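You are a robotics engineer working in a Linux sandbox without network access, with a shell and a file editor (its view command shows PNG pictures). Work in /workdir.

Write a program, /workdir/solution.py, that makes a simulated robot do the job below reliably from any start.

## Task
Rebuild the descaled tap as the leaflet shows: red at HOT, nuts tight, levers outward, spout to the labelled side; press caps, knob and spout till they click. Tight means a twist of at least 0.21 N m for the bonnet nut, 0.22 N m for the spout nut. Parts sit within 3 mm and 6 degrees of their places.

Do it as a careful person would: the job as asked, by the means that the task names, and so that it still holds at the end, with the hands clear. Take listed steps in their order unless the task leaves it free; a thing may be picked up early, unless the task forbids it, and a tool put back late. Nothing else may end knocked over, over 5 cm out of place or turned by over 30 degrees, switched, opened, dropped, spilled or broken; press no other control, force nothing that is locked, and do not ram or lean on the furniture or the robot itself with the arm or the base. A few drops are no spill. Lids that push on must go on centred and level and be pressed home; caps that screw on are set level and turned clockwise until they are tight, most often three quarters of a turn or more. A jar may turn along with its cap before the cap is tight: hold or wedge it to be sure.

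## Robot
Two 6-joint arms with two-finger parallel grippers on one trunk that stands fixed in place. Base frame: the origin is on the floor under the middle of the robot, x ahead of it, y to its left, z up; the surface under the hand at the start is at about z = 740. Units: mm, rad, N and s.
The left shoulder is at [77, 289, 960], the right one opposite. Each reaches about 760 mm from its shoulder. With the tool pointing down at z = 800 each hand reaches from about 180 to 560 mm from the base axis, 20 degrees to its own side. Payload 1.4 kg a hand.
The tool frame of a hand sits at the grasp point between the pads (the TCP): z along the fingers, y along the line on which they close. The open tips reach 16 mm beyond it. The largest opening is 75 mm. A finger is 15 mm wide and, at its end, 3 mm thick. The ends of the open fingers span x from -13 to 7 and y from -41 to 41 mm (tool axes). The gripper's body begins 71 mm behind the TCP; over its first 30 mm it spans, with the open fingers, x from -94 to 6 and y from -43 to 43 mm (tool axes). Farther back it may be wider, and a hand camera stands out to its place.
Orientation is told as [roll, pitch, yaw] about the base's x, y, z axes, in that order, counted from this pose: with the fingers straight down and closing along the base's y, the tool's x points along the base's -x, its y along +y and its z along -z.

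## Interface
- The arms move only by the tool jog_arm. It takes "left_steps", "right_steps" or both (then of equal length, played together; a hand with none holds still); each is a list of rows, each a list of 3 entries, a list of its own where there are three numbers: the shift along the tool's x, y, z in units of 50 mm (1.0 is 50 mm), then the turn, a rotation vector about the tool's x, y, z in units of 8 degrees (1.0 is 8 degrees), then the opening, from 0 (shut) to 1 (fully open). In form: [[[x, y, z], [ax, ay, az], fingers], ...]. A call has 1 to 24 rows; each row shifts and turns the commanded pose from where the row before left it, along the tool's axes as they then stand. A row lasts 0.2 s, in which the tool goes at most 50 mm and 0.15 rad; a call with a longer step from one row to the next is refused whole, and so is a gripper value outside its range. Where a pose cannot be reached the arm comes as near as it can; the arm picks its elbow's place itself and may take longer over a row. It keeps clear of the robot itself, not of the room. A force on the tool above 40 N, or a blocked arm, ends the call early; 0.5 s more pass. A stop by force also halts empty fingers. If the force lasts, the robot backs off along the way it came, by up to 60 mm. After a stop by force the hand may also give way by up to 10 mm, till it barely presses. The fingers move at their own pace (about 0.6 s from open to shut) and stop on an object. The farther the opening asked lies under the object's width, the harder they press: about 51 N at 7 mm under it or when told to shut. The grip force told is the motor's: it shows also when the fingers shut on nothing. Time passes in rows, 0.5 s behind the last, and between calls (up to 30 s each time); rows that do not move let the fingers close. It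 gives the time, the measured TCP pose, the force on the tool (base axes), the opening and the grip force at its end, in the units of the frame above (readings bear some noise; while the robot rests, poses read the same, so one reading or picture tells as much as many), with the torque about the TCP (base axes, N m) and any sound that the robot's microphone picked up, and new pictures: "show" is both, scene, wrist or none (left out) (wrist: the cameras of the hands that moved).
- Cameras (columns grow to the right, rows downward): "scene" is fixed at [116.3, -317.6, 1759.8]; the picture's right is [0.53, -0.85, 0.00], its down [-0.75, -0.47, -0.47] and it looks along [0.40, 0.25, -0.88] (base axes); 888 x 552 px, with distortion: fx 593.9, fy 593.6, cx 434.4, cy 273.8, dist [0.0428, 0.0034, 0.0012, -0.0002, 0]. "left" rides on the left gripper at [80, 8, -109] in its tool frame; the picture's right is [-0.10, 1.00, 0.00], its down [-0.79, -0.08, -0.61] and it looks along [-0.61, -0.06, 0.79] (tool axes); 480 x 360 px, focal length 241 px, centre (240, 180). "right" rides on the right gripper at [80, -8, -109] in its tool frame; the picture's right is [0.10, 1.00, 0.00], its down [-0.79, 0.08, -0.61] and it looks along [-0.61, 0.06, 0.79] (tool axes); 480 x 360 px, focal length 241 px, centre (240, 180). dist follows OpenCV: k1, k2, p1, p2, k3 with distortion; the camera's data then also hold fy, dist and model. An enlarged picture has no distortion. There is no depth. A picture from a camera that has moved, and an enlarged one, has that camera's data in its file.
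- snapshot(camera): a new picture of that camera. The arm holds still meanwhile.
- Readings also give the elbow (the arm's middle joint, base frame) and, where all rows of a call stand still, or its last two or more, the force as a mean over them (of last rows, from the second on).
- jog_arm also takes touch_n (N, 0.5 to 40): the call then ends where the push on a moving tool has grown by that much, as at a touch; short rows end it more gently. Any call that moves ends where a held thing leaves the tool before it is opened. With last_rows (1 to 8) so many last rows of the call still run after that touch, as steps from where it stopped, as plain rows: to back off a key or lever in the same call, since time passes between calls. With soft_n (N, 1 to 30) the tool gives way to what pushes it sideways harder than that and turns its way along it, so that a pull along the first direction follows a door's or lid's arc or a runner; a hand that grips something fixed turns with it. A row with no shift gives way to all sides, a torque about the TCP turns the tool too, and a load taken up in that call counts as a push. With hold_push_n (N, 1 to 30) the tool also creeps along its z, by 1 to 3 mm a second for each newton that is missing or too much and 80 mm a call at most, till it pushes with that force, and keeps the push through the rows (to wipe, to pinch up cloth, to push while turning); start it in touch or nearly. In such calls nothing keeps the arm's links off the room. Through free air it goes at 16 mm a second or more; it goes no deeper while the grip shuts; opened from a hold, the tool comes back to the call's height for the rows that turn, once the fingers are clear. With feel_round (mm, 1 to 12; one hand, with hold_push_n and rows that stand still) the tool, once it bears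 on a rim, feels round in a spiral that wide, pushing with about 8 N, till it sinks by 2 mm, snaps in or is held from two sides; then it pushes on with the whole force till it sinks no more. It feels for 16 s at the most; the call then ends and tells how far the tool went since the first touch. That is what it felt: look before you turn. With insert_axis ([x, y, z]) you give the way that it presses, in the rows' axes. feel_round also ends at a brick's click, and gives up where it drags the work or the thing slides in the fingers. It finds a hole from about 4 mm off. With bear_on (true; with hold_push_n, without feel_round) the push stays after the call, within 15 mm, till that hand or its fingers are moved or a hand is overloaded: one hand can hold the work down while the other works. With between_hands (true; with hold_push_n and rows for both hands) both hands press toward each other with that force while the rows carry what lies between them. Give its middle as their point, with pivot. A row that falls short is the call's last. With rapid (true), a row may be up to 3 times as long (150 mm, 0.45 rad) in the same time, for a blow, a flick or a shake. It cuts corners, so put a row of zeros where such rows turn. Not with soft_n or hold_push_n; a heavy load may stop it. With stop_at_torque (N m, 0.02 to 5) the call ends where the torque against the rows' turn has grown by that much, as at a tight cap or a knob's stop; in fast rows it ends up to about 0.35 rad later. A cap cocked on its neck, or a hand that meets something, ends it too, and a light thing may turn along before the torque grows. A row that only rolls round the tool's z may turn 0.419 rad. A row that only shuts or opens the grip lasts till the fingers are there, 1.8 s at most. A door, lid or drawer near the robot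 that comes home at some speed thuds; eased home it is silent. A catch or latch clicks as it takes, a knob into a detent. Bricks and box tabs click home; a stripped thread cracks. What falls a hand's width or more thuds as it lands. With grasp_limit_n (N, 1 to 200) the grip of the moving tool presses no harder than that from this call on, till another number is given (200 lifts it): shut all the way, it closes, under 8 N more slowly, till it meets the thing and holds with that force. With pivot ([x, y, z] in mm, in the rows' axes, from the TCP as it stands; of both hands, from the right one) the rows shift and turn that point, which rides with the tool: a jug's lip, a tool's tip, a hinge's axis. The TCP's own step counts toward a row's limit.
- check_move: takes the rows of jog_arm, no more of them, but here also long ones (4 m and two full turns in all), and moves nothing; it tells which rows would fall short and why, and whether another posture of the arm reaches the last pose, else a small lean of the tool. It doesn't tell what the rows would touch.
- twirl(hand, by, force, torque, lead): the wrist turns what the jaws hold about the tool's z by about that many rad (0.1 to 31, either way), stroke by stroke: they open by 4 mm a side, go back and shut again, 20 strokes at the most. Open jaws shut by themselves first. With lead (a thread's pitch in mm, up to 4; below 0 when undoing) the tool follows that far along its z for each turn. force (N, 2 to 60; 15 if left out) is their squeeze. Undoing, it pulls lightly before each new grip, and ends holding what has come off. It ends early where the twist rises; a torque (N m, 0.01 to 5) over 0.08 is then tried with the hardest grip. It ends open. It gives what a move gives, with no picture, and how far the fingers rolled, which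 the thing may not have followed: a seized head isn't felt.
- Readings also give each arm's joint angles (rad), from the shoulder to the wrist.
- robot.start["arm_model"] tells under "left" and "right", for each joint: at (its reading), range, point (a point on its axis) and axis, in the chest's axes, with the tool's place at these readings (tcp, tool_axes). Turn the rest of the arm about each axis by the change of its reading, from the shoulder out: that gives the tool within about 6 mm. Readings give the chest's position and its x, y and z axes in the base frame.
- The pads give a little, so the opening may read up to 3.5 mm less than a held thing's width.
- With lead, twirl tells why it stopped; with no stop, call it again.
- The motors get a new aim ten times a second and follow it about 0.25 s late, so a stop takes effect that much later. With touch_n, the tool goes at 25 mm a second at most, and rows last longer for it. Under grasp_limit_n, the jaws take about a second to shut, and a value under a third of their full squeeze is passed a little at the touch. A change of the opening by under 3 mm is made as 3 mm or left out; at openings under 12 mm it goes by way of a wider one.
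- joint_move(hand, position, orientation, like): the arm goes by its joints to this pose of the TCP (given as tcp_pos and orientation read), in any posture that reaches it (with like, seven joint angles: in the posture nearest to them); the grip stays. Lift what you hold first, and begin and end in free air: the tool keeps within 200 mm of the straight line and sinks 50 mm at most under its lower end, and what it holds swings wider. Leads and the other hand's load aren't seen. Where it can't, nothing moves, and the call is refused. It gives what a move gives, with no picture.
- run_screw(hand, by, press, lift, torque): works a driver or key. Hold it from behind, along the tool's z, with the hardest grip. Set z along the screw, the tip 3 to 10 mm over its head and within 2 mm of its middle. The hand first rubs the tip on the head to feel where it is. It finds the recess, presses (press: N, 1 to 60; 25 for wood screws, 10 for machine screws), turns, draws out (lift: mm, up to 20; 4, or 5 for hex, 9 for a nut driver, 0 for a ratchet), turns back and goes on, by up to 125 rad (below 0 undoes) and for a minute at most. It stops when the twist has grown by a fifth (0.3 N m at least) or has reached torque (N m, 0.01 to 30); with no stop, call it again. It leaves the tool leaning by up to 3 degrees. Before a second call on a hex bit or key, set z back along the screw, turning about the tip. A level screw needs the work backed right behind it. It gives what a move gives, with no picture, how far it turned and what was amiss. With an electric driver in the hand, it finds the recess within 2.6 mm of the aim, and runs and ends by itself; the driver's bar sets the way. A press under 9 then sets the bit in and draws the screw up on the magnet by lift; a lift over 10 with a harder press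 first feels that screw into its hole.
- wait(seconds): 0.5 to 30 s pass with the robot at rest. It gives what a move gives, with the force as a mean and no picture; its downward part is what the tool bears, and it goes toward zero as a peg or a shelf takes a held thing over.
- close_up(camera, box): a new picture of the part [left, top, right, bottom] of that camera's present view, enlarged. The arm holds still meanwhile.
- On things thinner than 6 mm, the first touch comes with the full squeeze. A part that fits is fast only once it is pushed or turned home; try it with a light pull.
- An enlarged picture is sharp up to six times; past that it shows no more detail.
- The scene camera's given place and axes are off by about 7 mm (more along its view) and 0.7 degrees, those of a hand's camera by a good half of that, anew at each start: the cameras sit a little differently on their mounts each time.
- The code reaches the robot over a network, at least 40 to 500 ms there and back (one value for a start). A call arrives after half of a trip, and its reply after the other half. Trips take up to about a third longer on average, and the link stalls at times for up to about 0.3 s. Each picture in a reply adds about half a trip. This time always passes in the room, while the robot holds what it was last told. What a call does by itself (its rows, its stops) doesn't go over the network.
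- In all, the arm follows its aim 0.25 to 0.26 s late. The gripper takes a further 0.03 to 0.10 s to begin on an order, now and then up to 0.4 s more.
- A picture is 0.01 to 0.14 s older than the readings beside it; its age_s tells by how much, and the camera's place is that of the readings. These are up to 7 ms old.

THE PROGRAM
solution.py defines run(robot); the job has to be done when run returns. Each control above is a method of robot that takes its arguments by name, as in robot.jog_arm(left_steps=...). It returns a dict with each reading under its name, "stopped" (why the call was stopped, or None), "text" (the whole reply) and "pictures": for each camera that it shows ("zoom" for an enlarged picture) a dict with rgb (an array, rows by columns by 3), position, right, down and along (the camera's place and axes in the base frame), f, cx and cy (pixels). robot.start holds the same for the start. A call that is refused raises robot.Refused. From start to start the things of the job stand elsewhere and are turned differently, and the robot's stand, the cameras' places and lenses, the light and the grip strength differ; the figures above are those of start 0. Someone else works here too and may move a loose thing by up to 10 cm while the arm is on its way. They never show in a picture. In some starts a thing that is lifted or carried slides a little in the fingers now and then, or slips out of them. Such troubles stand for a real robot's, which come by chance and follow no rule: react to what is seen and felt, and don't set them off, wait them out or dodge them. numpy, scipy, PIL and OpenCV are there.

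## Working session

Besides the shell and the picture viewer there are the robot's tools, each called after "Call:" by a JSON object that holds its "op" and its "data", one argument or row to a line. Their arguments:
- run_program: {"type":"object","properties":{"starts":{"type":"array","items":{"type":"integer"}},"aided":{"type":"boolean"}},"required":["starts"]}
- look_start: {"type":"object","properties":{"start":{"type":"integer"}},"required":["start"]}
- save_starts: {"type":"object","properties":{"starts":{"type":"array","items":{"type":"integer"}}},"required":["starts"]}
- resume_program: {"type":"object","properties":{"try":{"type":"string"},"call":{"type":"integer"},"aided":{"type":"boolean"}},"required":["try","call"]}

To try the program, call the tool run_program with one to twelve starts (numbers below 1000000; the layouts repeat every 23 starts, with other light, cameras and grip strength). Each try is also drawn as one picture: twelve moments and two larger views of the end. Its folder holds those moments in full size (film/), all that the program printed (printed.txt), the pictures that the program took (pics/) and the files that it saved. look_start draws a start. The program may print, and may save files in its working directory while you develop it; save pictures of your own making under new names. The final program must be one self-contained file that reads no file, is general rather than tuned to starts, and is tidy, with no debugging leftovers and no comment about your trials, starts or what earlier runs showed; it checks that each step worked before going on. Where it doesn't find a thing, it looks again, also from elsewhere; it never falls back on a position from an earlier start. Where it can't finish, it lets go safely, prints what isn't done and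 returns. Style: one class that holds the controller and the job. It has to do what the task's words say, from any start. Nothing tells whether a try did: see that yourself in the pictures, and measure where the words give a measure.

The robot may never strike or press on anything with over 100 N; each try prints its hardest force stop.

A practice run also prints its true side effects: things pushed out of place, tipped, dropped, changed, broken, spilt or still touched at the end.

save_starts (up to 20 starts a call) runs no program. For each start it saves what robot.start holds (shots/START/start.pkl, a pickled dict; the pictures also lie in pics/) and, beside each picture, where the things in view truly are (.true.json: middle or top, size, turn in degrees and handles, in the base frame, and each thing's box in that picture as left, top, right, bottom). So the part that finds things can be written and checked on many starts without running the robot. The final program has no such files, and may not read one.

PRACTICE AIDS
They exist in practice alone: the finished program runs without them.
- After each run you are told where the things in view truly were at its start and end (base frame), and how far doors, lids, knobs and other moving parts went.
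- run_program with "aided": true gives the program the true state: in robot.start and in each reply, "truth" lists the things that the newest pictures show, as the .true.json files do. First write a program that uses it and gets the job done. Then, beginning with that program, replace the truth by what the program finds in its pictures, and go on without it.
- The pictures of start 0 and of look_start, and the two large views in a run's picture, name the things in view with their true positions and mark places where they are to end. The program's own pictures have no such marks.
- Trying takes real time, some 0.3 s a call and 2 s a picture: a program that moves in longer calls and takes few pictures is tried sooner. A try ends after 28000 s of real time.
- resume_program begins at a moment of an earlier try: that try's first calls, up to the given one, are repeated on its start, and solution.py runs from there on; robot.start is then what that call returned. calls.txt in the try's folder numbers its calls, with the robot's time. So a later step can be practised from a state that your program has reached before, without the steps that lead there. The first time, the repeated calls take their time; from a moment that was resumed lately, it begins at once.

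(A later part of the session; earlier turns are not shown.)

```bash
cd /workdir && cat src/m_motion.py src/n_see.py
```

```text
    # ------------------------------------------------------------------------------------------------------ kinematics

    def make_arm(self, name):
        start = self.robot.start
        model = start['arm_model'][name]
        chest = frame(start['chest position'], np.array(start['chest axes']).T)
        tool = Rotation.from_matrix(np.array(model['tool_axes']).T).as_matrix()
        arm = Record(name=name, side=1 if name == 'left' else -1, at=np.array(model['at'])[JOINTS],
                     limits=np.array(model['range'])[JOINTS], points=apply(chest, np.array(model['point'])[JOINTS]),
                     axes=unit(np.array(model['axis'])[JOINTS] @ chest[:3, :3].T), home=chest @ frame(model['tcp'], tool),
                     base=np.eye(4), zero=np.zeros(6), lag=LAG.copy(), kick=np.zeros((2, 6)),
                     opening=75.0, sightings=[], fit=np.zeros(18), held=None, in_step=False, post=None,
                     fingers_seen=False)
        arm.q, arm.aim = arm.at.copy(), arm.at.copy()
        self.read(arm, start)
        arm.mount = inverse(arm.reading) @ self.camera_pose(start['pictures'][name])
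        arm.given_mount = arm.mount.copy()
        return arm

    @staticmethod
    def forward(arm, q):
        """The tool's pose and Jacobian at the joint angles q."""
        rotation, shift, points, axes = np.eye(3), np.zeros(3), [], []
        for point, axis, angle in zip(arm.points, arm.axes, q - arm.at):
            points.append(rotation @ point + shift)
            axes.append(rotation @ axis)
            rotation = rotation @ turn(axis * angle)
            shift = points[-1] - rotation @ point
        pose, axes = frame(shift, rotation) @ arm.home, np.array(axes)
        return pose, np.vstack([np.cross(axes, pose[:3, 3] - points).T, axes.T])

    def solve(self, arm, pose, q=None):
        """The joint readings at which the tool truly stands at pose, or None if that is out of reach."""
        goal, weight = inverse(arm.base) @ pose, np.array([1, 1, 1, 200, 200, 200])
        if q is None:
            q = np.array([bearing(goal[:3, 3] - arm.points[0]), 0.8, 1.2, 0.9, 1.57, 0.0])
        q = q + arm.zero
        low, high = arm.limits[:, 0] + 0.06, arm.limits[:, 1] - 0.06
        low[2] = STRAIGHTEST_ELBOW
        for _ in range(25):
            now, jacobian = self.forward(arm, q)
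            error = difference(now, goal) * weight
            if norm(error) < 0.02:
                return q - arm.zero
            step = np.linalg.lstsq(jacobian * weight[:, None], error, rcond=None)[0]
            q = np.clip(q + step / max(1, 2.5 * np.abs(step).max()), low, high)
        return None

    def tool(self, arm, q=None):
        """Where the tool truly is, now or at the joint readings q."""
        return arm.base @ self.forward(arm, arm.zero + (arm.q if q is None else q))[0]

    def jacobian(self, arm, point, q=None):
        """How a point that rides with the tool moves, and how the tool turns, with each joint."""
        pose, jacobian = self.forward(arm, arm.zero + (arm.q if q is None else q))
        jacobian = np.kron(np.eye(2), arm.base[:3, :3]) @ jacobian
        jacobian[:3] += np.cross(jacobian[3:].T, point - (arm.base @ pose)[:3, 3]).T
        return jacobian

    # ---------------------------------------------------------------------------------------------------------- motion

    def read(self, arm, reply):
        rotation = Rotation.from_euler('xyz', reply[arm.name + '_orientation']).as_matrix() @ FINGERS_DOWN
        arm.reading = frame(reply[arm.name + '_tcp_pos'], rotation)
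        arm.width, arm.grip = reply[arm.name + '_width'], reply[arm.name + '_grasp_force']
        arm.force, arm.torque = (np.array(reply[arm.name + key]) for key in ('_contact_force', '_wrist_torque'))
        q = np.array(reply[arm.name + '_joint angles'])[JOINTS]
        pose, jacobian = self.forward(arm, q)
        weight = np.array([3, 3, 3, 1000, 1000, 1000])
        arm.q = q + np.linalg.lstsq(np.vstack([jacobian * weight[:, None], 1400 * np.eye(6)]),
                                    np.r_[difference(pose, arm.reading) * weight, np.zeros(6)], rcond=None)[0]

    def call(self, control, **arguments):
        reply = getattr(self.robot, control)(**arguments)
        if 'left_tcp_pos' in reply:
            for arm in self.arms:
                self.read(arm, reply)
        self.heard += reply.get('text', '')
        return reply

    def synchronise(self, arm):
        """Gives the arm an absolute command, so that the aim of its motors is known again."""
        pose = self.forward(arm, arm.q)[0]
        orientation = Rotation.from_matrix(pose[:3, :3] @ FINGERS_DOWN).as_euler('xyz')
        arm.aim = arm.q.copy()
        self.call('joint_move', hand=arm.name, position=pose[:3, 3].tolist(), orientation=orientation.tolist())
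        arm.in_step = True

    def send(self, arm, aims, **options):
        """Plays joint aims as rows.  Returns why the robot stopped, or None."""
        if not arm.in_step:
            self.synchronise(arm)
        rows, row_aims, aim, pose = [], [], arm.aim, self.forward(arm, arm.aim)[0]
        for goal in aims:
            step = difference(pose, self.forward(arm, goal)[0])
            pieces = int(max(norm(step[:3]) / 48, norm(step[3:]) / 0.14)) + 1
            for piece in range(1, pieces + 1):
                row_aims.append(aim + (goal - aim) * piece / pieces)
                after = self.forward(arm, row_aims[-1])[0]
                step = difference(np.eye(4), inverse(pose) @ after)
                rows.append([(step[:3] / 50).tolist(), (step[3:] / (8 * DEG)).tolist(), arm.opening / 75])
                pose = after
            aim = goal
        calls = -(-len(rows) // 24)
        for batch in np.array_split(np.arange(len(rows)), calls):
            reply = self.call('jog_arm', **{arm.name + '_steps': [rows[i] for i in batch]}, **options)
            arm.aim = row_aims[batch[-1]]
            if reply['stopped'] or 'out of reach' in reply['text']:
                arm.aim, arm.in_step = arm.q.copy(), False
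                return reply['stopped'] or 'it fell short'
        return None

    @staticmethod
    def led(arm, q, travel):
        """The aim that brings the joints to q against their friction when they move the way of travel."""
        middle, half = arm.lag.mean(0), (arm.lag[0] - arm.lag[1]) / 2
        return q + middle + half * np.clip(travel / 0.001, -1, 1)

    def follow(self, arm, path, **options):
        """Moves along a path of joint readings, slowing down toward its end so as not to overshoot.  Learns from the end
        how far each joint trails its aim."""
        lengths = np.abs(np.diff([arm.q, *path], axis=0)).max(1)
        pieces = (lengths / (0.018 + 0.45 * (lengths.sum() - lengths.cumsum()))).astype(int) + 1
        path = np.vstack([np.linspace(a, b, count + 1)[1:] for a, b, count in zip([arm.q, *path], path, pieces)])
        travel = np.diff(np.vstack([arm.q, path]), axis=0)
        aims = [self.led(arm, q, way) for q, way in zip(path, travel)]
        before = arm.q
        stopped = self.send(arm, aims + aims[-1:], **options)
        OUT.setdefault('ends', []).append((self.robot.n, arm.name, arm.held and arm.held.name, arm.q, path[-1], travel[-1], arm.aim, difference(self.tool(arm, path[-1]), self.tool(arm))))  # DEV
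        if not stopped:
            for j in np.flatnonzero((np.abs(travel[-1]) > 0.001) & ((arm.q - before) * np.sign(travel[-1]) > 0.03)):
                way = int(travel[-1, j] < 0)
                arm.lag[way, j] += 0.5 * np.clip(arm.aim[j] - arm.q[j] - arm.lag[way, j], -0.015, 0.015)
        return stopped

    def line(self, arm, start, end, stride, q):
        """Joint readings along a straight line between two poses of the tool."""
        step = difference(start, end)
        count = int(max(norm(step[:3]), 250 * norm(step[3:])) / stride) + 1
        path = []
        for i in range(1, count + 1):
            found = self.solve(arm, motion(step * i / count, start[:3, 3]) @ start, path[-1] if path else q)
            if found is not None:
                path.append(found)
            elif i == count:
                raise Setback('a pose is out of reach')
        return path

    def lines(self, arm, poses, stride):
        path = [arm.q]
        for start, end in zip([self.tool(arm), *poses], poses):
            path += self.line(arm, start, end, stride, path[-1])
        return path[1:]

    def move(self, arm, pose, stride=20, **options):
        return self.follow(arm, self.lines(arm, [pose], stride), **options)

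    def loaded(self, arm, q, force, point):
        """The aim at which the tool, held up at q, pushes straight down at a point with that force."""
        bend = self.jacobian(arm, point, q)[:3].T @ (-force * UP) / STIFFNESS
        return self.led(arm, q, bend) + bend

    def ease(self, arm):
        """Takes the load off an arm, a little at a time, without moving it."""
        aim = self.led(arm, arm.q, np.zeros(6))
        self.send(arm, np.linspace(arm.aim, aim, int(np.abs(aim - arm.aim).max() / 0.04) + 2)[1:])

    def set_fingers(self, arm, opening, **options):
        arm.opening = opening
        self.send(arm, [arm.aim] * 3, **options)

    def pulse(self, arm, step):
        """Moves the joints by a few mrad each with one short kick, as they would stick and jump under a steady aim."""
        step = step / max(1.0, (np.abs(step) / LONGEST_PULSE).max())
        sign, size, way = np.sign(step), np.abs(step), ((step < 0).astype(int), np.arange(6))
        before, rest = arm.q, arm.q + arm.lag.mean(0)
        kick = sign * (KICK + arm.kick[way] + size / PULSE_YIELD)
        self.expect(self.send(arm, [rest, rest, rest + kick, rest + step, rest + step]))
        gone = sign * (arm.q - before)
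        OUT.setdefault('pulses', []).append((arm.name, before, step, kick, arm.q - before))  # DEV
        change = np.where(gone < 0.0005, np.maximum(size, 0.0012), 0.5 * (size - gone)) / PULSE_YIELD
        arm.kick[way] = np.clip(arm.kick[way] + np.abs(sign) * np.clip(change, -0.008, 0.005), -0.6 * KICK, 0.6 * KICK)
        crept = (arm.q - before) * (sign == 0)
        arm.lag -= np.clip(crept, -0.004, 0.004) * (np.abs(crept) > 0.003)

    def settle(self, arm, pose, point, tolerance, tries):
        """Brings a point of the tool to within tolerance of where it is with the tool at pose."""
        scale = np.r_[tolerance, [3 * DEG] * 3]
        for _ in range(tries):
            now = self.tool(arm) @ frame(point)
            error = difference(now, pose @ frame(point)) / scale
            step = self.best_step(self.jacobian(arm, now[:3, 3]) / scale[:, None], error)
            if np.abs(error).max() < 1 or not step.any():
                return
            self.pulse(arm, step)

    @staticmethod
    def best_step(jacobian, error):
        """The joint step that is likely to leave the least error, given that every joint that moves also scatters.
        The elbow is left out: it jumps too far."""
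        best, least = np.zeros(6), np.inf
        reach = np.linalg.norm(jacobian, axis=0)
        for choice in range(1, 64):
            used = np.array([choice >> j & 1 for j in range(6)], bool)
            step = np.zeros(6)
            step[used] = np.linalg.lstsq(np.vstack([jacobian[:, used], np.diag(0.2 * reach[used])]),
                                         np.r_[error, np.zeros(used.sum())], rcond=None)[0]
            cost = norm(error - jacobian @ step) ** 2 + norm(reach * np.hypot(0.25 * step, SCATTER * used)) ** 2
            if cost < least and not used[ELBOW] and np.abs(step[used]).min() > 0.0006:
                best, least = step, cost
        return best

    def dip(self, arm, depth):
        """Lowers the tool with the shoulder alone, so that the other joints keep still, and gently, so that it stops on
        whatever it meets.  Returns how far it sank."""
        before, rest = self.tool(arm), arm.q + arm.lag.mean(0)
        goal = arm.q[SHOULDER] + depth / -self.jacobian(arm, before[:3, 3])[2, SHOULDER]
        lead, aim = 0.9 * LAG[0, SHOULDER], rest.copy()
        while lead < 1.7 * LAG[0, SHOULDER] and goal - arm.q[SHOULDER] > 0.002:
            start, aim = aim, rest.copy()
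            aim[SHOULDER] = goal + lead
            self.expect(self.send(arm, [*np.linspace(start, aim, int(norm(aim - start) / 0.008) + 2)[1:], aim]))
            print('      dip lead %.0f left %.1f' % (lead * 1000, (goal - arm.q[SHOULDER]) * 1000), arm.force)  # DEV
            lead += np.clip(goal - arm.q[SHOULDER], 0.004, 0.012)
        return before[2, 3] - self.tool(arm)[2, 3]


    def bear_down(self, arm, point, done, limit=PUSHES[-1]):
        """Pushes down at a point, harder and harder, till done() holds.  The shoulder alone moves; the other joints only
        take up their share of the load.  Returns whether it came to hold."""
        rest, bend = arm.q + arm.lag.mean(0), -self.jacobian(arm, point)[2] / STIFFNESS
        for force in PUSHES[PUSHES <= limit]:
            aim = rest + force * bend
            aim[SHOULDER] += arm.q[SHOULDER] + LAG[0, SHOULDER] - rest[SHOULDER]
            self.expect(self.send(arm, [*np.linspace(arm.aim, aim, 5)[1:], aim]))
            print('    bear', force, arm.force)  # DEV
            if done():
                return True
        return False
    # ---------------------------------------------------------------------------------------------------------- seeing

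    @staticmethod
    def make_view(picture, pose):
        rgb = picture['rgb']
        if 'dist' in picture:
            given, plain = (np.array([[picture['f'], 0, picture['cx'] - 0.5], [0, fy, picture['cy'] - 0.5], [0, 0, 1]])
                            for fy in (picture.get('fy', picture['f']), picture['f']))
            rgb = cv2.undistort(rgb, given, np.array(picture['dist'], float), None, plain)
        image = cv2.GaussianBlur(rgb.astype('f'), (0, 0), 0.8)
        image = (130 * ((image + 8) / (np.median(image) + 8)) ** 0.7).astype('f')
        noise = float(np.percentile(np.linalg.norm(cv2.Sobel(image, cv2.CV_32F, 1, 0) / 8, axis=2), 45))
        return Record(rgb=rgb, image=image, noise=noise, pose=pose, f=picture['f'], maps={}, grain=1.0,
                      centre=np.array([picture['cx'], picture['cy']]) - 0.5)

    def camera(self, arm):
        return self.scene_camera if arm is None else self.tool(arm) @ arm.mount

    def look(self, arm=None, at=None, span=0.0):
        """A picture from a hand's camera, or the scene's: all of it, or span mm round a point."""
        name = arm.name if arm else 'scene'
        if at is None:
            return self.make_view(self.call('snapshot', camera=name)['pictures'][name], self.camera(arm))
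        lens = self.robot.start['pictures'][name]
        size = np.array(lens['rgb'].shape[1::-1])
        whole = Record(pose=self.camera(arm), f=lens['f'], centre=np.array([lens['cx'], lens['cy']]))
        half = size * np.clip(span * pixels_per_mm(whole, at) / size[1], 1 / 6, 1) / 2
        middle = np.clip(project(whole, at), half, size - half)
        box = np.round(np.r_[middle - half, middle + half]).astype(int).tolist()
        view = self.make_view(self.call('close_up', camera=name, box=box)['pictures']['zoom'], whole.pose)
        view.grain = np.sqrt(view.f / lens['f'])
        return view

    def grippers(self):
        return [Record(pose=self.tool(arm), solids=fingers(arm.width)) for arm in self.arms]

    def locate_camera(self, view, rough):
        """Corrects a view's pose by the tap in its picture.  Returns the information gained, or None."""
        pivot, before, others = apply(view.pose, [0, 0, 150]), view.pose, self.grippers() + self.bodies()[1:]
        edges = outline(view, [self.tap], others)
        if len(edges) < 60:
            return None
        spread, starts, best = np.array([3, 3, 3, 0.015, 0.015, 0.015]) * (6 if rough else 2), [], (0.5, before, None)
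        steps = both_ways(1, 12 * DEG if rough else 3 * DEG, 0.6 * DEG).ravel()
        turns = np.stack(np.meshgrid(steps, steps, steps[len(steps) // 4:-len(steps) // 4:3]), -1).reshape(-1, 3)
        motions = np.tile(np.eye(4), (len(turns), 1, 1))
        motions[:, :3, :3] = Rotation.from_rotvec(turns @ before[:3, :3].T).as_matrix()
        for depth in (0, -15, 15, -30, 30) if rough else (0,):
            motions[:, :3, 3] = before[:3, 3] - motions[:, :3, :3] @ (before[:3, 3] + depth * before[:3, 2])
            starts.append(motions[rate(view, edges[::3], motions, 2.5).argmax()].copy())
        for moved in starts:
            view.pose = before
            view.pose = inverse(align([(view, edges)], pivot, spread, (8, 6, 4), moved)[0]) @ before
            moved, information, share = align([(view, outline(view, [self.tap], others))], pivot, spread, (3, 2, 1.5))
            if share > best[0]:
                best = share, inverse(moved) @ view.pose, information
        view.pose = best[1]
        print('    tap seen %.2f' % best[0], difference(before @ frame([0, 0, 150]), view.pose @ frame([0, 0, 150]))[:3])  # DEV
        return best[2]

    @staticmethod
    def locate_fingers(arm, views):
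        """Corrects the mount of a hand's camera by where its fingertips show.  Returns whether they did."""
        sights = [(Record(**{**vars(view), 'pose': arm.given_mount}), fingertips(arm.width)) for view in views]
        motions = shifts(*(both_ways(axis, 10, 1.0) for axis in np.eye(3)))
        moved = motions[sum(rate(view, edges, motions, 1.5) for view, edges in sights).argmax()]
        moved, _, share = align(sights, np.array([0, 0, 10.0]), [4, 4, 4, 0.003, 0.003, 0.003], (3, 2, 1.5), moved)
        if share > 0.55:
            arm.given_mount = inverse(moved) @ arm.given_mount
            arm.mount = arm.given_mount.copy()
        return share > 0.55

    def calibrate(self, arm, view, information):
        """Adds a sighting of the tap, and refits the arm's base, joint zeros and camera to all of them."""
        root = np.linalg.cholesky(np.linalg.inv(np.linalg.inv(information) + np.diag(np.square(MODEL_ERROR)))).T
        arm.sightings = arm.sightings[:8] + arm.sightings[8:][-15:] + [(arm.q, view.pose, root)]
        ahead = frame([0, 0, 150])

        def adopt(x):
            arm.zero, arm.base = x[:6], motion(x[6:12], arm.points[0])
            arm.mount = motion(x[12:], np.zeros(3)) @ arm.given_mount

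        def misfit(scaled):
            adopt(scaled * CALIBRATION_SPREAD)
            return np.concatenate([scaled] + [root @ difference(self.tool(arm, q) @ arm.mount @ ahead, seen @ ahead)
                                              for q, seen, root in arm.sightings])

        arm.fit = least_squares(misfit, arm.fit, loss='soft_l1', f_scale=2.0, max_nfev=8).x
        adopt(arm.fit * CALIBRATION_SPREAD)
```

```bash
cd /workdir && cat src/p_plan.py src/p_survey.py
```

```text
    # -------------------------------------------------------------------------------------------------------- planning

    def bodies(self, without=None):
        """All that stands on the table."""
        fixtures = [body for body in (self.tap, self.rack) if body]
        return fixtures + [part for part in self.parts if part is not without and part.state in ('loose', 'fitted')]

    def obstacles(self, without=None):
        return np.vstack([np.zeros(3)] + [skin(body) for body in self.bodies(without)])

    def gap(self, pose, obstacles, narrow, wide):
        """How near the hand at a pose comes to the obstacles or, with its camera, to the table."""
        near = obstacles[np.abs(obstacles[:, :2] - pose[:2, 3]).max(1) < 230]
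        return min(gripper_gap(apply(inverse(pose), near), narrow, wide),
                   apply(pose, CAMERA_BODY)[2] - CAMERA_RADIUS - TABLE)

    def raised(self, arm, pose, height):
        """The pose at a greater height; drawn toward the shoulder or leaning more, if the reach calls for that."""
        pose = shifted(pose, max(height - pose[2, 3], 0) * UP)
        inward = unit((arm.points[0] - pose[:3, 3]) * [1, 1, 0])
        for amount in range(30):
            for pull, lean in (8, 0), (0, 2 * DEG), (8, 2 * DEG):
                eased = motion(amount * np.r_[pull * inward, lean * np.cross(UP, inward)], pose[:3, 3]) @ pose
                if self.solve(arm, eased) is not None:
                    return eased
        raise Setback('a pose is out of reach')

    def travel(self, arm, goal):
        """Goes up, across and down to a pose, just high enough to clear everything."""
        start, obstacles = self.tool(arm), self.obstacles()
        tree = cKDTree(obstacles)
        load = skin(Record(pose=arm.held.grip, solids=arm.held.solids))[::3] if arm.held else FINGERTIP[None]

        def clear(q):
            pose = self.tool(arm, q)
            points = apply(pose, load)
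            return min(self.gap(pose, obstacles, 0, max(arm.width, arm.opening)), points[:, 2].min() - TABLE,
                       tree.query(points, distance_upper_bound=50)[0].min()) > TRAVEL_GAP

        for height in max(start[2, 3], goal[2, 3]) + np.arange(0, 330, 20):
            first, last = self.raised(arm, start, height), self.raised(arm, goal, height)
            rise = self.line(arm, start, first, 18, arm.q)
            over = self.solve(arm, last)
            across = np.linspace(rise[-1], over, int(np.abs(over - rise[-1]).max() / 0.06) + 2)
            if all(clear(q) for q in across):
                break
        self.expect(self.follow(arm, [*rise, *across, *self.line(arm, last, goal, 18, over)]))

    @staticmethod
    def expect(stopped):
        if stopped:
            raise Setback(f'the arm stopped: {stopped}')

    def park(self, arm):
        """Takes an arm out of the scene camera's view."""
        if arm.post != 'parked':
            arm.post = None
            self.travel(arm, frame([230, arm.side * 500, TABLE + 250], leaning(0, arm.side * 0.8)))
            arm.post = 'parked'

    def stand_by(self, arm):
        """Takes an arm to where it leaves room for the other one and watches the tap from the side."""
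        if arm.post != 'watching':
            arm.post = None
            self.set_fingers(arm, 75)
            self.travel(arm, shifted(frame(self.tap.pose[:3, 3], leaning(30 * DEG, -arm.side * 55 * DEG)),
                                     [-165, arm.side * 235, 215]))
            arm.post = 'watching'

    def make_room(self, arm, point):
        """Gets the other arm out of the way of one that is to work at a point."""
        other = self.other(arm)
        if (point[1] - self.tap.pose[1, 3]) * other.side > 0:
            self.park(other)
        elif other.post != 'parked':
            self.stand_by(other)
        arm.post = None

    @staticmethod
    def grip_pose(part, pose, tilt, yaw):
        """The tool's pose when it holds a part that stands at pose."""
        short = 6 * max(0.0, 1 - tilt / (45 * DEG)) * np.array([np.cos(yaw), np.sin(yaw), 0])
        return frame(apply(pose, part.kind.hold) - short, leaning(tilt, yaw)) @ frame(-FINGERTIP)

    def grips(self, part, pose, seated=False):
        """The ways to hold a part at a pose, by the name of the grip: for each the cost, the arm and the tool's pose.
        A part can be carried from one pose to another with a grip of the same name."""
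        point, obstacles = apply(pose, part.kind.hold), self.obstacles(part)
        aside = np.linalg.norm(obstacles[:, :2] - point[:2], axis=1)
        obstacles = obstacles[(aside > 27) | ((aside > 14) & (obstacles[:, 2] > point[2]))]
        screwed, keyed = seated and 'nut' in part.name, part.kind.period > np.pi
        lifts = (0, 25, part.kind.gates[0] - part.kind.seat + 25 if seated else 50)
        found = {}
        for arm in [self.right] if screwed else self.arms:
            heading = bearing(point - arm.points[0])
            if norm((point - arm.points[0])[:2]) > 720:
                continue
            if part.kind.period and not screwed:
                yaws = bearing(pose[:3, 0]) + part.kind.headings
            else:
                yaws = heading + np.arange(-75, 76, 15) * DEG
            for tilt in TILTS:
                for index, yaw in enumerate(yaws):
                    swing = wrap(yaw - heading - screwed * STROKE / 2)
                    grip = self.grip_pose(part, pose, tilt, yaw)
                    poses = [shifted(grip, lift * UP) for lift in lifts] + [spin(-STROKE, point) @ grip] * screwed
                    cost = np.inf if abs(swing) > 2 else self.strain(arm, poses, obstacles, part.kind)
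                    cost += swing ** 2 + (tilt / (30 * DEG) - 0.5) ** 2
                    name = arm.name, tilt, index if keyed else 0
                    if cost < found.get(name, (np.inf,))[0]:
                        found[name] = cost, arm, grip
        return found

    def strain(self, arm, poses, obstacles, kind):
        """How awkward it is for an arm to work at these poses."""
        q, elbow, room = None, np.inf, np.inf
        for pose in poses:
            q = self.solve(arm, pose, q)
            if q is None:
                return np.inf
            elbow, room = min(elbow, q[2]), min(room, (np.minimum(q - arm.limits[:, 0], arm.limits[:, 1] - q)).min())
        gap = min(self.gap(pose, obstacles, kind.width, kind.opening) for pose in poses)
        if gap < 1 or elbow < STRAIGHTEST_ELBOW + 0.08 or room < 0.15:
            return np.inf
        return (max(0.0, 12 - gap) / 4) ** 2 + (max(0.0, 0.95 - elbow) / 0.25) ** 2 + (max(0.0, 0.4 - room) / 0.2) ** 2

    @staticmethod
    def best_carry(taking, leaving):
        """The cheapest grip that suits two poses: its cost, the arm, and the tool's pose at each."""
        carries = [(taking[name][0] + leaving[name][0], *taking[name][1:], leaving[name][2])
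                   for name in taking if name in leaving]
        return min(carries, key=lambda carry: carry[0], default=(np.inf,))

    def free_spots(self, part):
        """Places in front of the tap where a part can be put down, the roomiest first."""
        obstacles = self.obstacles(part)
        tree = cKDTree(obstacles[obstacles[:, 2] < TABLE + 200, :2])
        spots = np.array([[x, y, 0] for x in range(-150, -99, 15) for y in range(-90, 181, 15)]) + self.tap.pose[:3, 3]
        room = np.minimum(tree.query(spots[:, :2])[0], 75) - 0.05 * np.abs(spots[:, 1])
        chosen = []
        for spot in spots[np.argsort(-room)]:
            if len(chosen) < 3 and all(norm(spot - other) > 40 for other in chosen):
                chosen.append(spot)
        return chosen, tree

    def plan(self, part):
        """How to take a part to its seat or, if one grip cannot do that, to a stop on the table.
        Returns the arm, the tool's pose at both ends, and the part's pose at the stop or None."""
        taking, seating = self.grips(part, part.pose), self.grips(part, part.seat, True)
        cost, *best = self.best_carry(taking, seating)
        best.append(None)
        if cost > RELAY_COST:
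            spots, tree = self.free_spots(part)
            for spot in spots:
                for yaw in np.arange(0, part.kind.period or 0.1, 15 * DEG):
                    stop = frame(spot, turn(yaw * UP))
                    if tree.query(skin(Record(pose=stop, solids=part.solids))[:, :2])[0].min() > 15:
                        resting = self.grips(part, stop)
                        first, second = self.best_carry(taking, resting), self.best_carry(resting, seating)
                        if first[0] + second[0] + RELAY_COST < cost:
                            cost, best = first[0] + second[0] + RELAY_COST, [*first[1:], stop]
        if cost == np.inf:
            raise Setback('no grip reaches it')
        return best

    # --------------------------------------------------------------------------------------------------------- finding

    def overlook(self, arm, point, back=100, swing=0.0, tilt=12 * DEG):
        """Takes a hand high over the table, to where its camera looks down on a point."""
        offset = (point - arm.points[0]) * [1, 1, 0]
        yaw = bearing(offset) + swing
        position = point - min(back, norm(offset) - 250) * np.array([np.cos(yaw), np.sin(yaw), 0])
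        arm.post, arm.opening = None, 75
        self.travel(arm, self.raised(arm, frame([*position[:2], TABLE + OVERHEAD + 60 * (tilt - 12 * DEG)], leaning(tilt, yaw)), 0))

    def find_fixture(self, arm, solids, turns):
        """Looks for a large thing all over the work area, then checks it close up.  Returns it as a body, or None."""
        view, others, leads = self.look(arm), self.grippers() + self.bodies()[:1], []
        level, grid = [9, 9, 0.01, 1e-4, 1e-4, 0.05], shifts(both_ways(AHEAD, 130, 4), both_ways(LEFT, 80, 4))
        for y in range(-300, 301, 150):
            body = Record(pose=frame([520, y, TABLE]), solids=solids)
            body.pose = search([view], body, grid, turns, 2, others)[1]
            share = refine([view], body, np.zeros(3), level, others)
            whole = len(outline(view, [body], others)) / len(outline(view, [body], margin=-9999))
            if not self.tap or norm(body.pose[:2, 3] - self.tap.pose[:2, 3]) > 170:
                leads.append((share * min(1.0, whole / 0.6), body))
        for _, body in sorted(leads, key=lambda lead: -lead[0])[:2]:
            view = self.look(arm, body.pose[:3, 3] + 30 * UP, 280)
            refine([view], body, np.zeros(3), level, others)
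            share = refine([view], Record(**vars(body)), np.zeros(3), [9, 9, 9, 0.02, 0.02, 0.02], others)
            print('    fixture', np.array([f[0] for f in leads]), body.pose[:3, 3], round(bearing(body.pose[:3, 0]) / DEG, 1), '%.2f' % share)  # DEV
            if share > 0.58:
                return body
        return None

    def find_tap(self):
        for arm in self.arms:
            self.park(arm)
        for arm in None, self.right, self.left:
            if arm:
                self.overlook(arm, np.array([520.0, 0, TABLE]), 200)
            self.tap = self.find_fixture(arm, tap_solids(), both_ways(UP, 25 * DEG, 3 * DEG))
            if arm:
                self.park(arm)
            if self.tap:
                return
        raise Setback('the tap cannot be found')

    def sight_tap(self, arm):
        """Calibrates an arm by one more picture of the tap.  Returns the view, or None."""
        view = self.look(arm)
        if not arm.fingers_seen:
            arm.fingers_seen = self.locate_fingers(arm, [view])
            view.pose = self.camera(arm)
        information = self.locate_camera(view, len(arm.sightings) < 2)
        if information is None:
            return None
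        self.calibrate(arm, view, information)
        return view

    def calibrate_from_above(self, arm):
        """Also reads which side is HOT, from the colours of the labels."""
        self.park(self.other(arm))
        for back, swing in (190, 0), (130, 25), (230, -20), (150, -10), (210, 15):
            if len(arm.sightings) < 3:
                self.overlook(arm, self.tap.pose[:3, 3], back, swing * DEG)
                view = self.sight_tap(arm)
                for side in (1, -1) if view else ():
                    label = segment([-58, side * 58, 11.5], [-58, side * 94, 11.5])[:, :3]
                    self.hot_side += side * warmth(view, apply(self.tap.pose, np.vstack([label, label + 10 * UP])))
        if len(arm.sightings) < 2 or not arm.fingers_seen:
            raise Setback(f'the {arm.name} hand cannot make out the tap')

    def calibrate_close_by(self, arm):
        self.stand_by(self.other(arm))
        centre, obstacles = self.tap.pose[:3, 3], self.obstacles()
        for tilt, swing, back, height in (10, 20, 90, 130), (20, -20, 70, 120), (30, 0, 50, 110), (15, 15, 130, 100):
            yaw = bearing(centre - arm.points[0]) + swing * DEG
            back = max(back, norm((centre - arm.points[0])[:2]) - 450 - 2 * tilt)
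            pose = frame(centre + [-back * np.cos(yaw), -back * np.sin(yaw), height], leaning(tilt * DEG, yaw))
            if self.solve(arm, pose) is not None and self.gap(pose, obstacles, 0, 75) > TRAVEL_GAP:
                arm.post = None
                self.travel(arm, pose)
                self.sight_tap(arm)

    def scan(self, view, name, places, grid=level_grid(22.5, 1.5)):
        """Where a kind of part may stand in a view, near any of the places.  Returns (quality, colour, pose) for each."""
        kind, solids, others = KINDS[name], SHAPES[name], self.grippers() + self.bodies()[:2]
        racked, found = name in RACKED, []
        leads = [search([view], Record(pose=frame(place), solids=solids[:1]), grid, UNTURNED, 2, others[3:] * racked)
                 for place in places if in_picture(view, project(view, place + 38 * racked * UP), -10)]
        for score, pose in sorted(leads, key=lambda lead: -lead[0])[:4]:
            if score < 0.18:
                break
            body = Record(pose=pose, solids=solids)
            if kind.period:
                body.pose = search([view], body, level_grid(3, 1.5), both_ways(UP, kind.period / 2, 6 * DEG), 2, others)[1]
            lean = 0.02 if name in ('rod', 'spout') else 0.003
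            share = refine([view], body, np.zeros(3), [5, 5, 2, lean, lean, 0.1 if kind.period else 1e-4], others)
            edges = outline(view, [body], others)
            if len(edges) < max(20, 0.75 * len(outline(view, [body], others[3:] * racked, -9999))):
                continue
            quality = share + rate(view, edges, np.eye(4)[None], 1)[0]
            if name == 'cartridge':
                red = warmth(view, apply(body.pose, np.outer(np.arange(24, 33), UP))) > 0.3
                found.append((quality, 'red' if red else 'blue', body.pose))
                continue
            seen = tint(view, body, others)
            for colour in ('red', 'blue') if name == 'cap' else (None,):
                found.append((quality - max(0.0, norm(seen - TINTS.get((name, colour), seen)) - 0.35), colour, body.pose))
        return found

    def adopt(self, candidates):
        """Gives the lost parts the best of the (quality, colour, pose, name) that stand on a free place."""
        for quality, colour, pose, name in sorted(candidates, key=lambda candidate: -candidate[0]):
            lost = [part for part in self.parts if (part.name, part.colour, part.state) == (name, colour, 'lost')]
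            if quality < 1.2 or not lost:
                continue
            taken = np.vstack([skin(body) for body in self.bodies() if not (name in RACKED and body is self.rack)])
            taken = taken[taken[:, 2] < TABLE + 55]
            if np.linalg.norm(taken[:, :2] - pose[:2, 3], axis=1).min() > max(SHAPES[name][0].high[0] / 1.16 - 2, 8):
                lost[0].pose, lost[0].state = pose, 'loose'
                print('    found', name, colour or '', pose[:3, 3].round(1), round(bearing(pose[:3, 0]) / DEG), '%.2f' % quality)  # DEV

    def lost_names(self, racked):
        return sorted({part.name for part in self.parts if part.state == 'lost' and (part.name in RACKED) == racked})

    def nearer_arm(self, point):
        """The arm that is to look at a point, with the other one out of its way."""
        arm = self.left if point[1] > -40 else self.right
        self.park(self.other(arm))
        return arm

    def survey_rack(self, swing):
        for y in 200, -200:
            if not self.rack:
                point = np.array([550.0, y, TABLE])
                arm = self.nearer_arm(point)
                self.overlook(arm, point, 190, swing, 36 * DEG)
                self.rack = self.find_fixture(arm, rack_solids(), both_ways(UP, 90 * DEG, 4 * DEG))
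        if not self.rack:
            return
        arm = self.nearer_arm(self.rack.pose[:3, 3])
        self.overlook(arm, self.rack.pose[:3, 3], 200, swing, 40 * DEG)
        views = [self.look(arm, apply(self.rack.pose, point), span)
                 for point, span in (((0, 0, 80), 330), ((0, 55, 50), 170), ((0, -55, 50), 170))]
        self.match(views, self.rack, level_grid(9, 1.5), UNTURNED, [4, 4, 1.5, 0.002, 0.002, 0.02], self.grippers())
        grid = shifts(both_ways(self.rack.pose[:3, 0], 4.5, 1.5), both_ways(self.rack.pose[:3, 1], 15, 1.5))
        self.adopt([(*entry, name) for view in views for name in self.lost_names(True) for entry in
                    self.scan(view, name, apply(self.rack.pose, both_ways(LEFT, 90, 30) + RACKED[name] * UP), grid)])

    def survey_table(self, swing, near=None):
        """Looks over the table tile by tile for the lost parts; outward from a place, if one is given."""
        tiles = [np.array([x, y, TABLE]) for row, y in enumerate(range(310, -501, -135))
                 for x in (395, 525, 655)[::(-1) ** row]]
        if near is not None:
            tiles = [np.array([*near[:2], TABLE])] + sorted(tiles, key=lambda tile: norm(tile - near))
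        candidates = []
        for tile in tiles:
            arm = self.nearer_arm(tile)
            self.overlook(arm, tile, 100, swing)
            view, places = self.look(arm, tile, 200), level_grid(90, 45)[:, :3, 3] + tile
            candidates += [(*entry, name) for name in self.lost_names(False) for entry in self.scan(view, name, places)]
            if near is not None:
                self.adopt([candidate for candidate in candidates if candidate[0] > 1.35])
                if not self.lost_names(False):
                    return
        self.adopt(candidates)

    def find_lost(self, near=None):
        for swing in 0, 0.4, -0.4:
            if self.lost_names(True):
                self.survey_rack(swing)
            if self.lost_names(False):
                self.survey_table(swing, near)
```

```bash
cd /workdir && cat src/q_handle.py src/q_screw.py src/r_job.py
```

```text
    # ------------------------------------------------------------------------------------------------------- measuring

    @staticmethod
    def extent(part):
        """The middle of what is looked at on a part, in its own frame, and the span that shows it."""
        if getattr(part, 'name', '') in ('rod', 'spout'):
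            return part.kind.hold, 70.0
        points = skin(Record(pose=np.eye(4), solids=part.solids))
        return (points.min(0) + points.max(0)) / 2, norm(np.ptp(points, axis=0)) + 22

    def match(self, views, part, grid, turns, spread, others):
        """Finds a part in the views among the shifts and turns, and fits it.  Returns the matched share."""
        middle = self.extent(part)[0]
        blur = max(1.5, 0.4 * pixels_per_mm(views[0], apply(part.pose, middle)))
        part.pose = search(views, part, grid, turns, blur, others)[1]
        share = refine(views, part, middle, spread, others)
        self.note('match', views, [part], others, share)  # DEV
        return share

    def sight_loose(self, arm, part, reach):
        """Measures a standing part with a hand's camera.  Returns whether it is within reach mm of where it was."""
        middle, span = self.extent(part)
        before, others = part.pose, self.grippers() + self.bodies(part)
        view = self.look(arm, apply(before, middle), span + 2 * reach)
        turns = both_ways(UP, min(part.kind.period / 2, reach * DEG), 4 * DEG)
        lean = 0.02 if part.name in ('rod', 'spout') else 0.001
        spread = [5, 5, 0.2 * reach, lean, lean, 0.1 if part.kind.period else 1e-4]
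        if self.match([view], part, level_grid(reach, 0.8), turns, spread, others) > 0.55:
            return True
        part.pose = before
        return False

    def register(self, view, at, others):
        """Corrects the pose of an enlarged view by the tap as it is built so far."""
        fixed = [self.tap] + [part for part in self.parts if part.state == 'fitted']
        edges = outline(view, fixed, others)
        if len(edges) < 30:
            return 0.0
        motions = shifts(both_ways(view.pose[:3, 0], 6, 0.4), both_ways(view.pose[:3, 1], 6, 0.4))
        moved = motions[rate(view, edges, motions, max(1.5, 0.3 * pixels_per_mm(view, at))).argmax()]
        moved, _, share = align([(view, edges)], at, [3, 3, 3, 0.004, 0.004, 0.004], (4, 3, 2, 1.5), moved)
        view.pose = inverse(moved) @ view.pose
        self.note('register', [view], fixed, others, share)  # DEV
        return share

    def sight_held(self, arm, reach):
        """Measures, from both hands, where the held part is over the tap.  Returns how high it is over its seat."""
        part, tool = arm.held, self.tool(arm)
        part.pose = tool @ part.grip
        at = part.pose[:3, 3] + (0 if part.name == 'spout' else min(self.extent(part)[0][2], 20) - 10) * UP
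        span = float(np.clip(2 * part.kind.width, 70, 100))
        views = [self.look(eye, at, span) for eye in (arm, self.other(arm))]
        for view in views:
            self.register(view, at, self.grippers() + [part])
        seen_tool = views[0].pose @ inverse(arm.mount)
        part.pose = seen_tool @ part.grip
        motions = shifts(*(both_ways(axis, min(reach, limit), 0.5) for axis, limit in zip(tool[:3, :3].T, (10, 2, 10))))
        others = [Record(pose=seen_tool, solids=fingers(arm.width))] + self.bodies()
        share = self.match(views, part, motions, UNTURNED, [2, 2, 2, 0.02, 0.02, 0.05 if part.kind.period else 1e-4], others)
        print('    held', 'cam', difference(tool, seen_tool)[:3], 'grip change', difference(seen_tool @ part.grip, part.pose) * [1, 1, 1, 57, 57, 57], '%.2f' % share)  # DEV
        if share >= 0.45:
            part.grip = inverse(seen_tool) @ part.pose
        part.pose = seen_tool @ part.grip
        if share < 0.45:
            raise Setback('it cannot be seen in the hand')
        return self.height(part)

    def other(self, arm):
        return self.left if arm is self.right else self.right

    # -------------------------------------------------------------------------------------------------------- handling

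    def take(self, arm, part, grip):
        """Takes a part with the tool at grip, following the part to where it is seen."""
        relative = inverse(part.pose) @ grip
        self.make_room(arm, grip[:3, 3])
        arm.in_step = False
        arm.opening = part.kind.opening
        self.travel(arm, shifted(grip, 40 * UP))
        for height, reach in (40, 16), (14, 5), (3, 3):
            if height < 40:
                self.expect(self.move(arm, shifted(part.pose @ relative, height * UP), 6))
            if not self.sight_loose(arm, part, reach):
                part.state = 'lost'
                raise Setback('it is not where it was')
            print('    take', height, part.pose[:3, 3], difference(part.pose @ relative, self.tool(arm)) * [1, 1, 1, 57, 57, 57])  # DEV
        self.settle(arm, part.pose @ relative, FINGERTIP, (1.0, 1.0, 0.7), 10)
        print('    settled', difference(part.pose @ relative, self.tool(arm)) * [1, 1, 1, 57, 57, 57])  # DEV
        self.set_fingers(arm, SOFT.get(part.name, 0), grasp_limit_n=part.kind.squeeze)
        print('    width', arm.width, arm.grip)  # DEV
        if not -6 < arm.width - SOFT.get(part.name, part.kind.width) < 3:
            raise Setback('the fingers missed it')
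        if part.name in SOFT:
            part.solids = [squashed(SHAPES[part.name][0], (arm.width + 0.6) / part.kind.width)]
            part.pose = frame(part.pose[:3, 3], turn((bearing(self.tool(arm)[:3, 1]) - np.pi / 2) * UP))
        part.grip = inverse(self.tool(arm)) @ part.pose
        part.grip[1, 3] -= apply(part.grip, part.kind.hold)[1]
        part.state, arm.held = 'held', part
        self.expect(self.move(arm, shifted(self.tool(arm), 40 * UP), 6))

    def carrying(self, arm, pose, grip):
        """The tool's pose that brings the held part to a pose; a round part is turned to suit the planned grip."""
        part = arm.held
        tool = pose @ inverse(part.grip)
        if part.kind.period < np.pi:
            tool = spin(bearing(grip[:3, 1]) - bearing(tool[:3, 1]), pose[:3, 3]) @ tool
        return tool

    def let_go(self, arm, pose):
        """Leaves the held part at a pose.  Rubber is let spring back between the fingers."""
        part = arm.held
        if part.name in SOFT:
            for opening in np.arange(arm.opening + 3.1, part.kind.width + 4, 3.1):
                self.set_fingers(arm, opening)
        else:
            self.ease(arm)
        self.set_fingers(arm, part.kind.opening)
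        part.pose, part.state, part.solids, arm.held = pose, 'loose', SHAPES[part.name], None
        self.expect(self.move(arm, shifted(self.tool(arm), 30 * UP), 7))

    def press(self, arm, tool, force, point):
        """Pushes the tool down toward a pose, with a force to spare when it is there."""
        aim = self.loaded(arm, self.solve(arm, tool, arm.q), force, point)
        self.expect(self.send(arm, [*np.linspace(arm.aim, aim, int(force / 3) + 3)[1:], aim, aim]))

    def put_down(self, arm, stop, grip):
        tool = self.carrying(arm, stop, grip)
        self.make_room(arm, stop[:3, 3])
        self.travel(arm, shifted(tool, 25 * UP))
        self.expect(self.move(arm, shifted(tool, 4 * UP), 6))
        self.press(arm, shifted(tool, -1 * UP), 0.5, stop[:3, 3])
        pose = self.tool(arm) @ arm.held.grip
        self.let_go(arm, frame([*pose[:2, 3], TABLE], turn(bearing(pose[:3, 0]) * UP)))

    def over_seat(self, part, height):
        return shifted(part.seat, (height - part.kind.seat) * UP)

    def line_up(self, arm, gate):
        """Brings the held part to just over a gate, so that a dip of the shoulder takes it straight in."""
        part = arm.held
        for attempt in range(12):
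            dip = self.jacobian(arm, part.pose[:3, 3])[:3, SHOULDER]
            height = part.pose[2, 3] - TABLE - gate
            near = 1 < height < HOVER + 3
            goal = shifted(self.over_seat(part, gate), ((height if near else HOVER) + 1) * dip / dip[2] - UP)
            step = difference(part.pose, self.carrying(arm, goal, self.tool(arm)) @ part.grip)
            print('    line_up', gate, 'h %.1f' % height, step * [1, 1, 1, 57, 57, 57])  # DEV
            askew = norm(step[3:]) > (2 + 0.2 * attempt) * DEG
            if near and not askew and norm(step[:2]) < 0.6 + 0.07 * attempt:
                return
            point = (self.tool(arm) @ part.grip)[:3, 3]
            if askew or norm(step[:2]) > 4 or step[2] < -5:
                tool = motion(step, point) @ self.tool(arm)
                self.expect(self.follow(arm, self.lines(arm, [shifted(tool, max(8, -step[2]) * UP), shifted(tool, UP)], 4)))
            else:
                tool = shifted(self.tool(arm), 0.85 * step[:3])
            self.settle(arm, tool, part.grip[:3, 3], (0.4, 0.4, 2.0), 5)
            self.sight_held(arm, 3)
        raise Setback('it does not line up')

    def insert(self, arm, grip):
        """Takes the held part through its gates."""
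        part = arm.held
        self.travel(arm, self.carrying(arm, self.over_seat(part, part.kind.gates[0] + 14), grip))
        self.stand_by(self.other(arm))
        self.sight_held(arm, 8)
        for gate in part.kind.gates:
            depth = min(part.kind.entry, gate - part.kind.seat)
            for attempt in range(5):
                self.line_up(arm, gate)
                sunk = self.dip(arm, part.pose[2, 3] - TABLE - gate + depth)
                if part.name in SOFT:
                    return
                self.sight_held(arm, 7)
                print('    gate', gate, 'sunk', round(sunk, 1), 'at %.1f' % (part.pose[2, 3] - TABLE - gate), difference(part.seat, part.pose) * [1, 1, 0, 57, 57, 0])  # DEV
                if part.pose[2, 3] - TABLE < gate - min(2.0, depth / 2):
                    break
                self.expect(self.move(arm, shifted(self.tool(arm), 12 * UP), 4))
                self.sight_held(arm, 5)
            else:
                raise Setback('it does not go on')

    def seated_tool(self, arm):
        """The tool's pose at which the held part, as it was seen last, would be in its seat."""
        part = arm.held
        return shifted(self.tool(arm), part.seat[:3, 3] - part.pose[:3, 3])

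    def sight_placed(self, arm, part, reach):
        """Measures, from both hands, a part that is on its post.  Returns how high it stands over its seat."""
        middle, span = self.extent(part)
        at = apply(part.pose, middle)
        views = [self.look(eye, at, max(span + reach, 70)) for eye in (arm, self.other(arm))]
        for view in views:
            self.register(view, at, self.grippers() + [part])
        arm.seen = views[0].pose @ inverse(arm.mount)
        others = [Record(pose=arm.seen, solids=fingers(arm.width))] + self.bodies(part)
        spread, fits = [1, 1, 2, 0.06, 0.06, 0.05 if part.kind.period else 1e-4], [(0.0, part.pose)]
        guesses = [part.pose] + [shifted(part.seat, max(self.height(part) + step, 0) * UP) for step in both_ways(1, reach, 5).ravel()]
        for part.pose in guesses:
            turns = TIPPED if len(fits) == 1 else 1.5 * TIPPED
            fits.append((self.match(views, part, shifts(both_ways(UP, 3, 0.5)), turns, spread, others), part.pose))
            if fits[-1][0] > 0.85:
                break
        share, part.pose = max(fits, key=lambda fit: fit[0])
        print('    placed', difference(part.seat, part.pose) * [1, 1, 1, 57, 57, 57], np.array([f[0] for f in fits[1:]]))  # DEV
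        if share < 0.62:
            raise Setback('it is not on its post')
        return self.height(part)

    def tip_height(self, arm):
        """How high the fingertips are over the table, as the hand's camera sees it."""
        at = apply(self.tool(arm), FINGERTIP)
        view = self.look(arm, at, 90)
        self.register(view, at, self.grippers() + self.bodies()[1:])
        return apply(view.pose @ inverse(arm.mount), FINGERTIP)[2]

    @staticmethod
    def height(part):
        return part.pose[2, 3] - part.seat[2, 3]

    def push_home(self, arm, part, limit):
        """Presses a part that stands on its post down with the fingertips."""
        arm.opening, top = PUSHED[part.name]
        point = apply(part.pose, top * UP)
        turned = (leaning(tilt, bearing(point - arm.points[0])) for tilt in TILTS)
        poses = (frame(point + 8 * UP, rotation) @ frame(-FINGERTIP) for rotation in turned)
        over = next(pose for pose in poses if self.strain(arm, [pose, shifted(pose, -25 * UP)], np.zeros((1, 3)), part.kind) < 1)
        self.expect(self.follow(arm, self.lines(arm, [shifted(over, 15 * UP), over], 5)))
        for attempt in range(6):
            ahead = self.sight_placed(arm, part, 0) / 4
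            dip = self.jacobian(arm, point)[:3, SHOULDER]
            step = apply(part.pose, top * UP) - apply(arm.seen, FINGERTIP) - ahead * UP
            aside = step - step[2] * dip / dip[2]
            print('    aim', aside, step[2])  # DEV
            if norm(aside) < 0.7 + 0.15 * attempt:
                break
            self.settle(arm, shifted(self.tool(arm), 0.8 * aside), FINGERTIP, (0.4, 0.4, 2.0), 5)
        self.dip(arm, -step[2] - ahead - 1)

        def home():
            part.pose = shifted(part.seat, min(self.height(part), self.tip_height(arm) - part.seat[2, 3] - top) * UP)
            print('      tip at %.1f' % self.height(part))  # DEV
            return self.is_home(part, 0.3)

        self.bear_down(arm, point, home, limit)
        self.ease(arm)
        self.expect(self.move(arm, shifted(self.tool(arm), 25 * UP), 7))

    def see_home(self, arm, part):
        """Checks that a part which was let go of is in its seat, and presses it home if it is not."""
        for attempt in range(6):
            self.sight_placed(arm, part, 15)
            if self.is_home(part, 1.5) and lean_of(part.pose) < 5 * DEG:
                return
            if part.name not in PUSHED:
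                break
            self.push_home(arm, part, 5 + 3 * attempt if lean_of(part.pose) > 8 * DEG else PUSHES[-1])
        raise Setback('it does not go home')

    def is_home(self, part, tolerance):
        return 'click' in self.heard if part.name in CLICKING else self.height(part) < tolerance

    # -------------------------------------------------------------------------------------------------------- screwing

    def arc(self, arm, pose, axis, start, end):
        """Joint readings that take the tool clockwise round an axis, between two angles from a pose."""
        path = [arm.q]
        for angle in np.linspace(start, end, int(abs(end - start) / (4 * DEG)) + 2):
            path.append(self.solve(arm, spin(-angle, axis) @ pose, path[-1]))
            if path[-1] is None:
                raise Setback('a pose is out of reach')
        return path[1:]

    def twist(self, arm, pose, axis, start, end, **options):
        """Turns a nut between two angles, bearing lightly on it.  Returns whether the torque stopped it."""
        path = self.arc(arm, pose, axis, start, end)
        aims = [self.led(arm, q, q - before) - 2 * self.jacobian(arm, axis, q)[2] / STIFFNESS for before, q in zip(path, path[1:])]
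        stopped = self.send(arm, aims + aims[-1:], **options)
        print('    twist %.0f %.0f' % (start / DEG, end / DEG), arm.torque[2], arm.width, stopped or '')  # DEV
        if stopped and 'torque' not in stopped:
            self.expect(stopped)
        return bool(stopped)

    def screw(self, arm, part, pose, angle):
        """Turns the gripped nut, stroke by stroke, till it is tight.  Strokes start with the tool at pose; this one has
        got to angle."""
        axis, idle, heights = (self.tool(arm) @ part.grip)[:3, 3], [], [self.height(part)]
        for stroke in range(1, 61):
            stopped = self.twist(arm, pose, axis, angle, STROKE, stop_at_torque=0.25)
            if stopped:
                angle = wrap(bearing(pose[:3, 1]) - bearing(self.tool(arm)[:3, 1]))
            else:
                angle = STROKE
                idle.append(arm.torque[2])
            friction = np.median(idle[:5]) if idle else 0.15
            while arm.torque[2] - friction < TIGHT and angle < STROKE:
                self.twist(arm, pose, axis, angle, angle + 3 * DEG)
                angle += 3 * DEG
            tight = arm.torque[2] - friction >= TIGHT
            self.ease(arm)
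            self.set_fingers(arm, part.kind.opening + 2)
            part.state, arm.held = 'loose', None
            if tight:
                print(f'{part.name}: tight')  # DEV
                return
            self.expect(self.follow(arm, self.arc(arm, shifted(pose, -2 * UP), axis, angle, 0)[::2] + self.arc(arm, shifted(pose, -2 * UP), axis, 0, 0)[:1]))
            if stroke % 4 == 1:
                heights.append(self.sight_placed(arm, part, 0))
                pose, axis = shifted(pose, (heights[-1] - heights[-2]) * UP), axis + (heights[-1] - heights[-2]) * UP
                if len(heights) > 5 and heights[-1] > max(heights[-4] - 0.5, 1.0):
                    raise Setback('it does not take the thread')
            self.set_fingers(arm, 0, grasp_limit_n=part.kind.squeeze)
            angle = 0
        raise Setback('it does not get tight')

    # ------------------------------------------------------------------------------------------------------------ the job

    def prepare(self):
        self.find_tap()
        for arm in self.right, self.left:
            self.calibrate_from_above(arm)
        self.hot_side = 1 if self.hot_side >= 0 else -1
        self.find_lost()
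        for arm in self.left, self.right:
            self.calibrate_close_by(arm)

    def seat(self, name, post):
        side = post * self.hot_side
        place = [GUIDE if name in ('rod', 'knob') else 0, side * SIDE_POST, KINDS[name].seat]
        return self.tap.pose @ frame(place, turn((np.pi if name == 'spout' else side * np.pi / 2) * UP))

    def choose(self, name, colour, seat):
        """Of the loose parts of a kind, the one that is easiest to take to a seat."""
        parts = [part for part in self.parts if (part.name, part.colour, part.state) == (name, colour, 'loose')]
        if not parts:
            raise Setback('it cannot be found')
        seating = self.grips(parts[0], seat, True)
        part = min(parts, key=lambda part: (self.best_carry(self.grips(part, part.pose), seating)[0], part.pose[0, 3]))
        part.seat = seat
        return part
```

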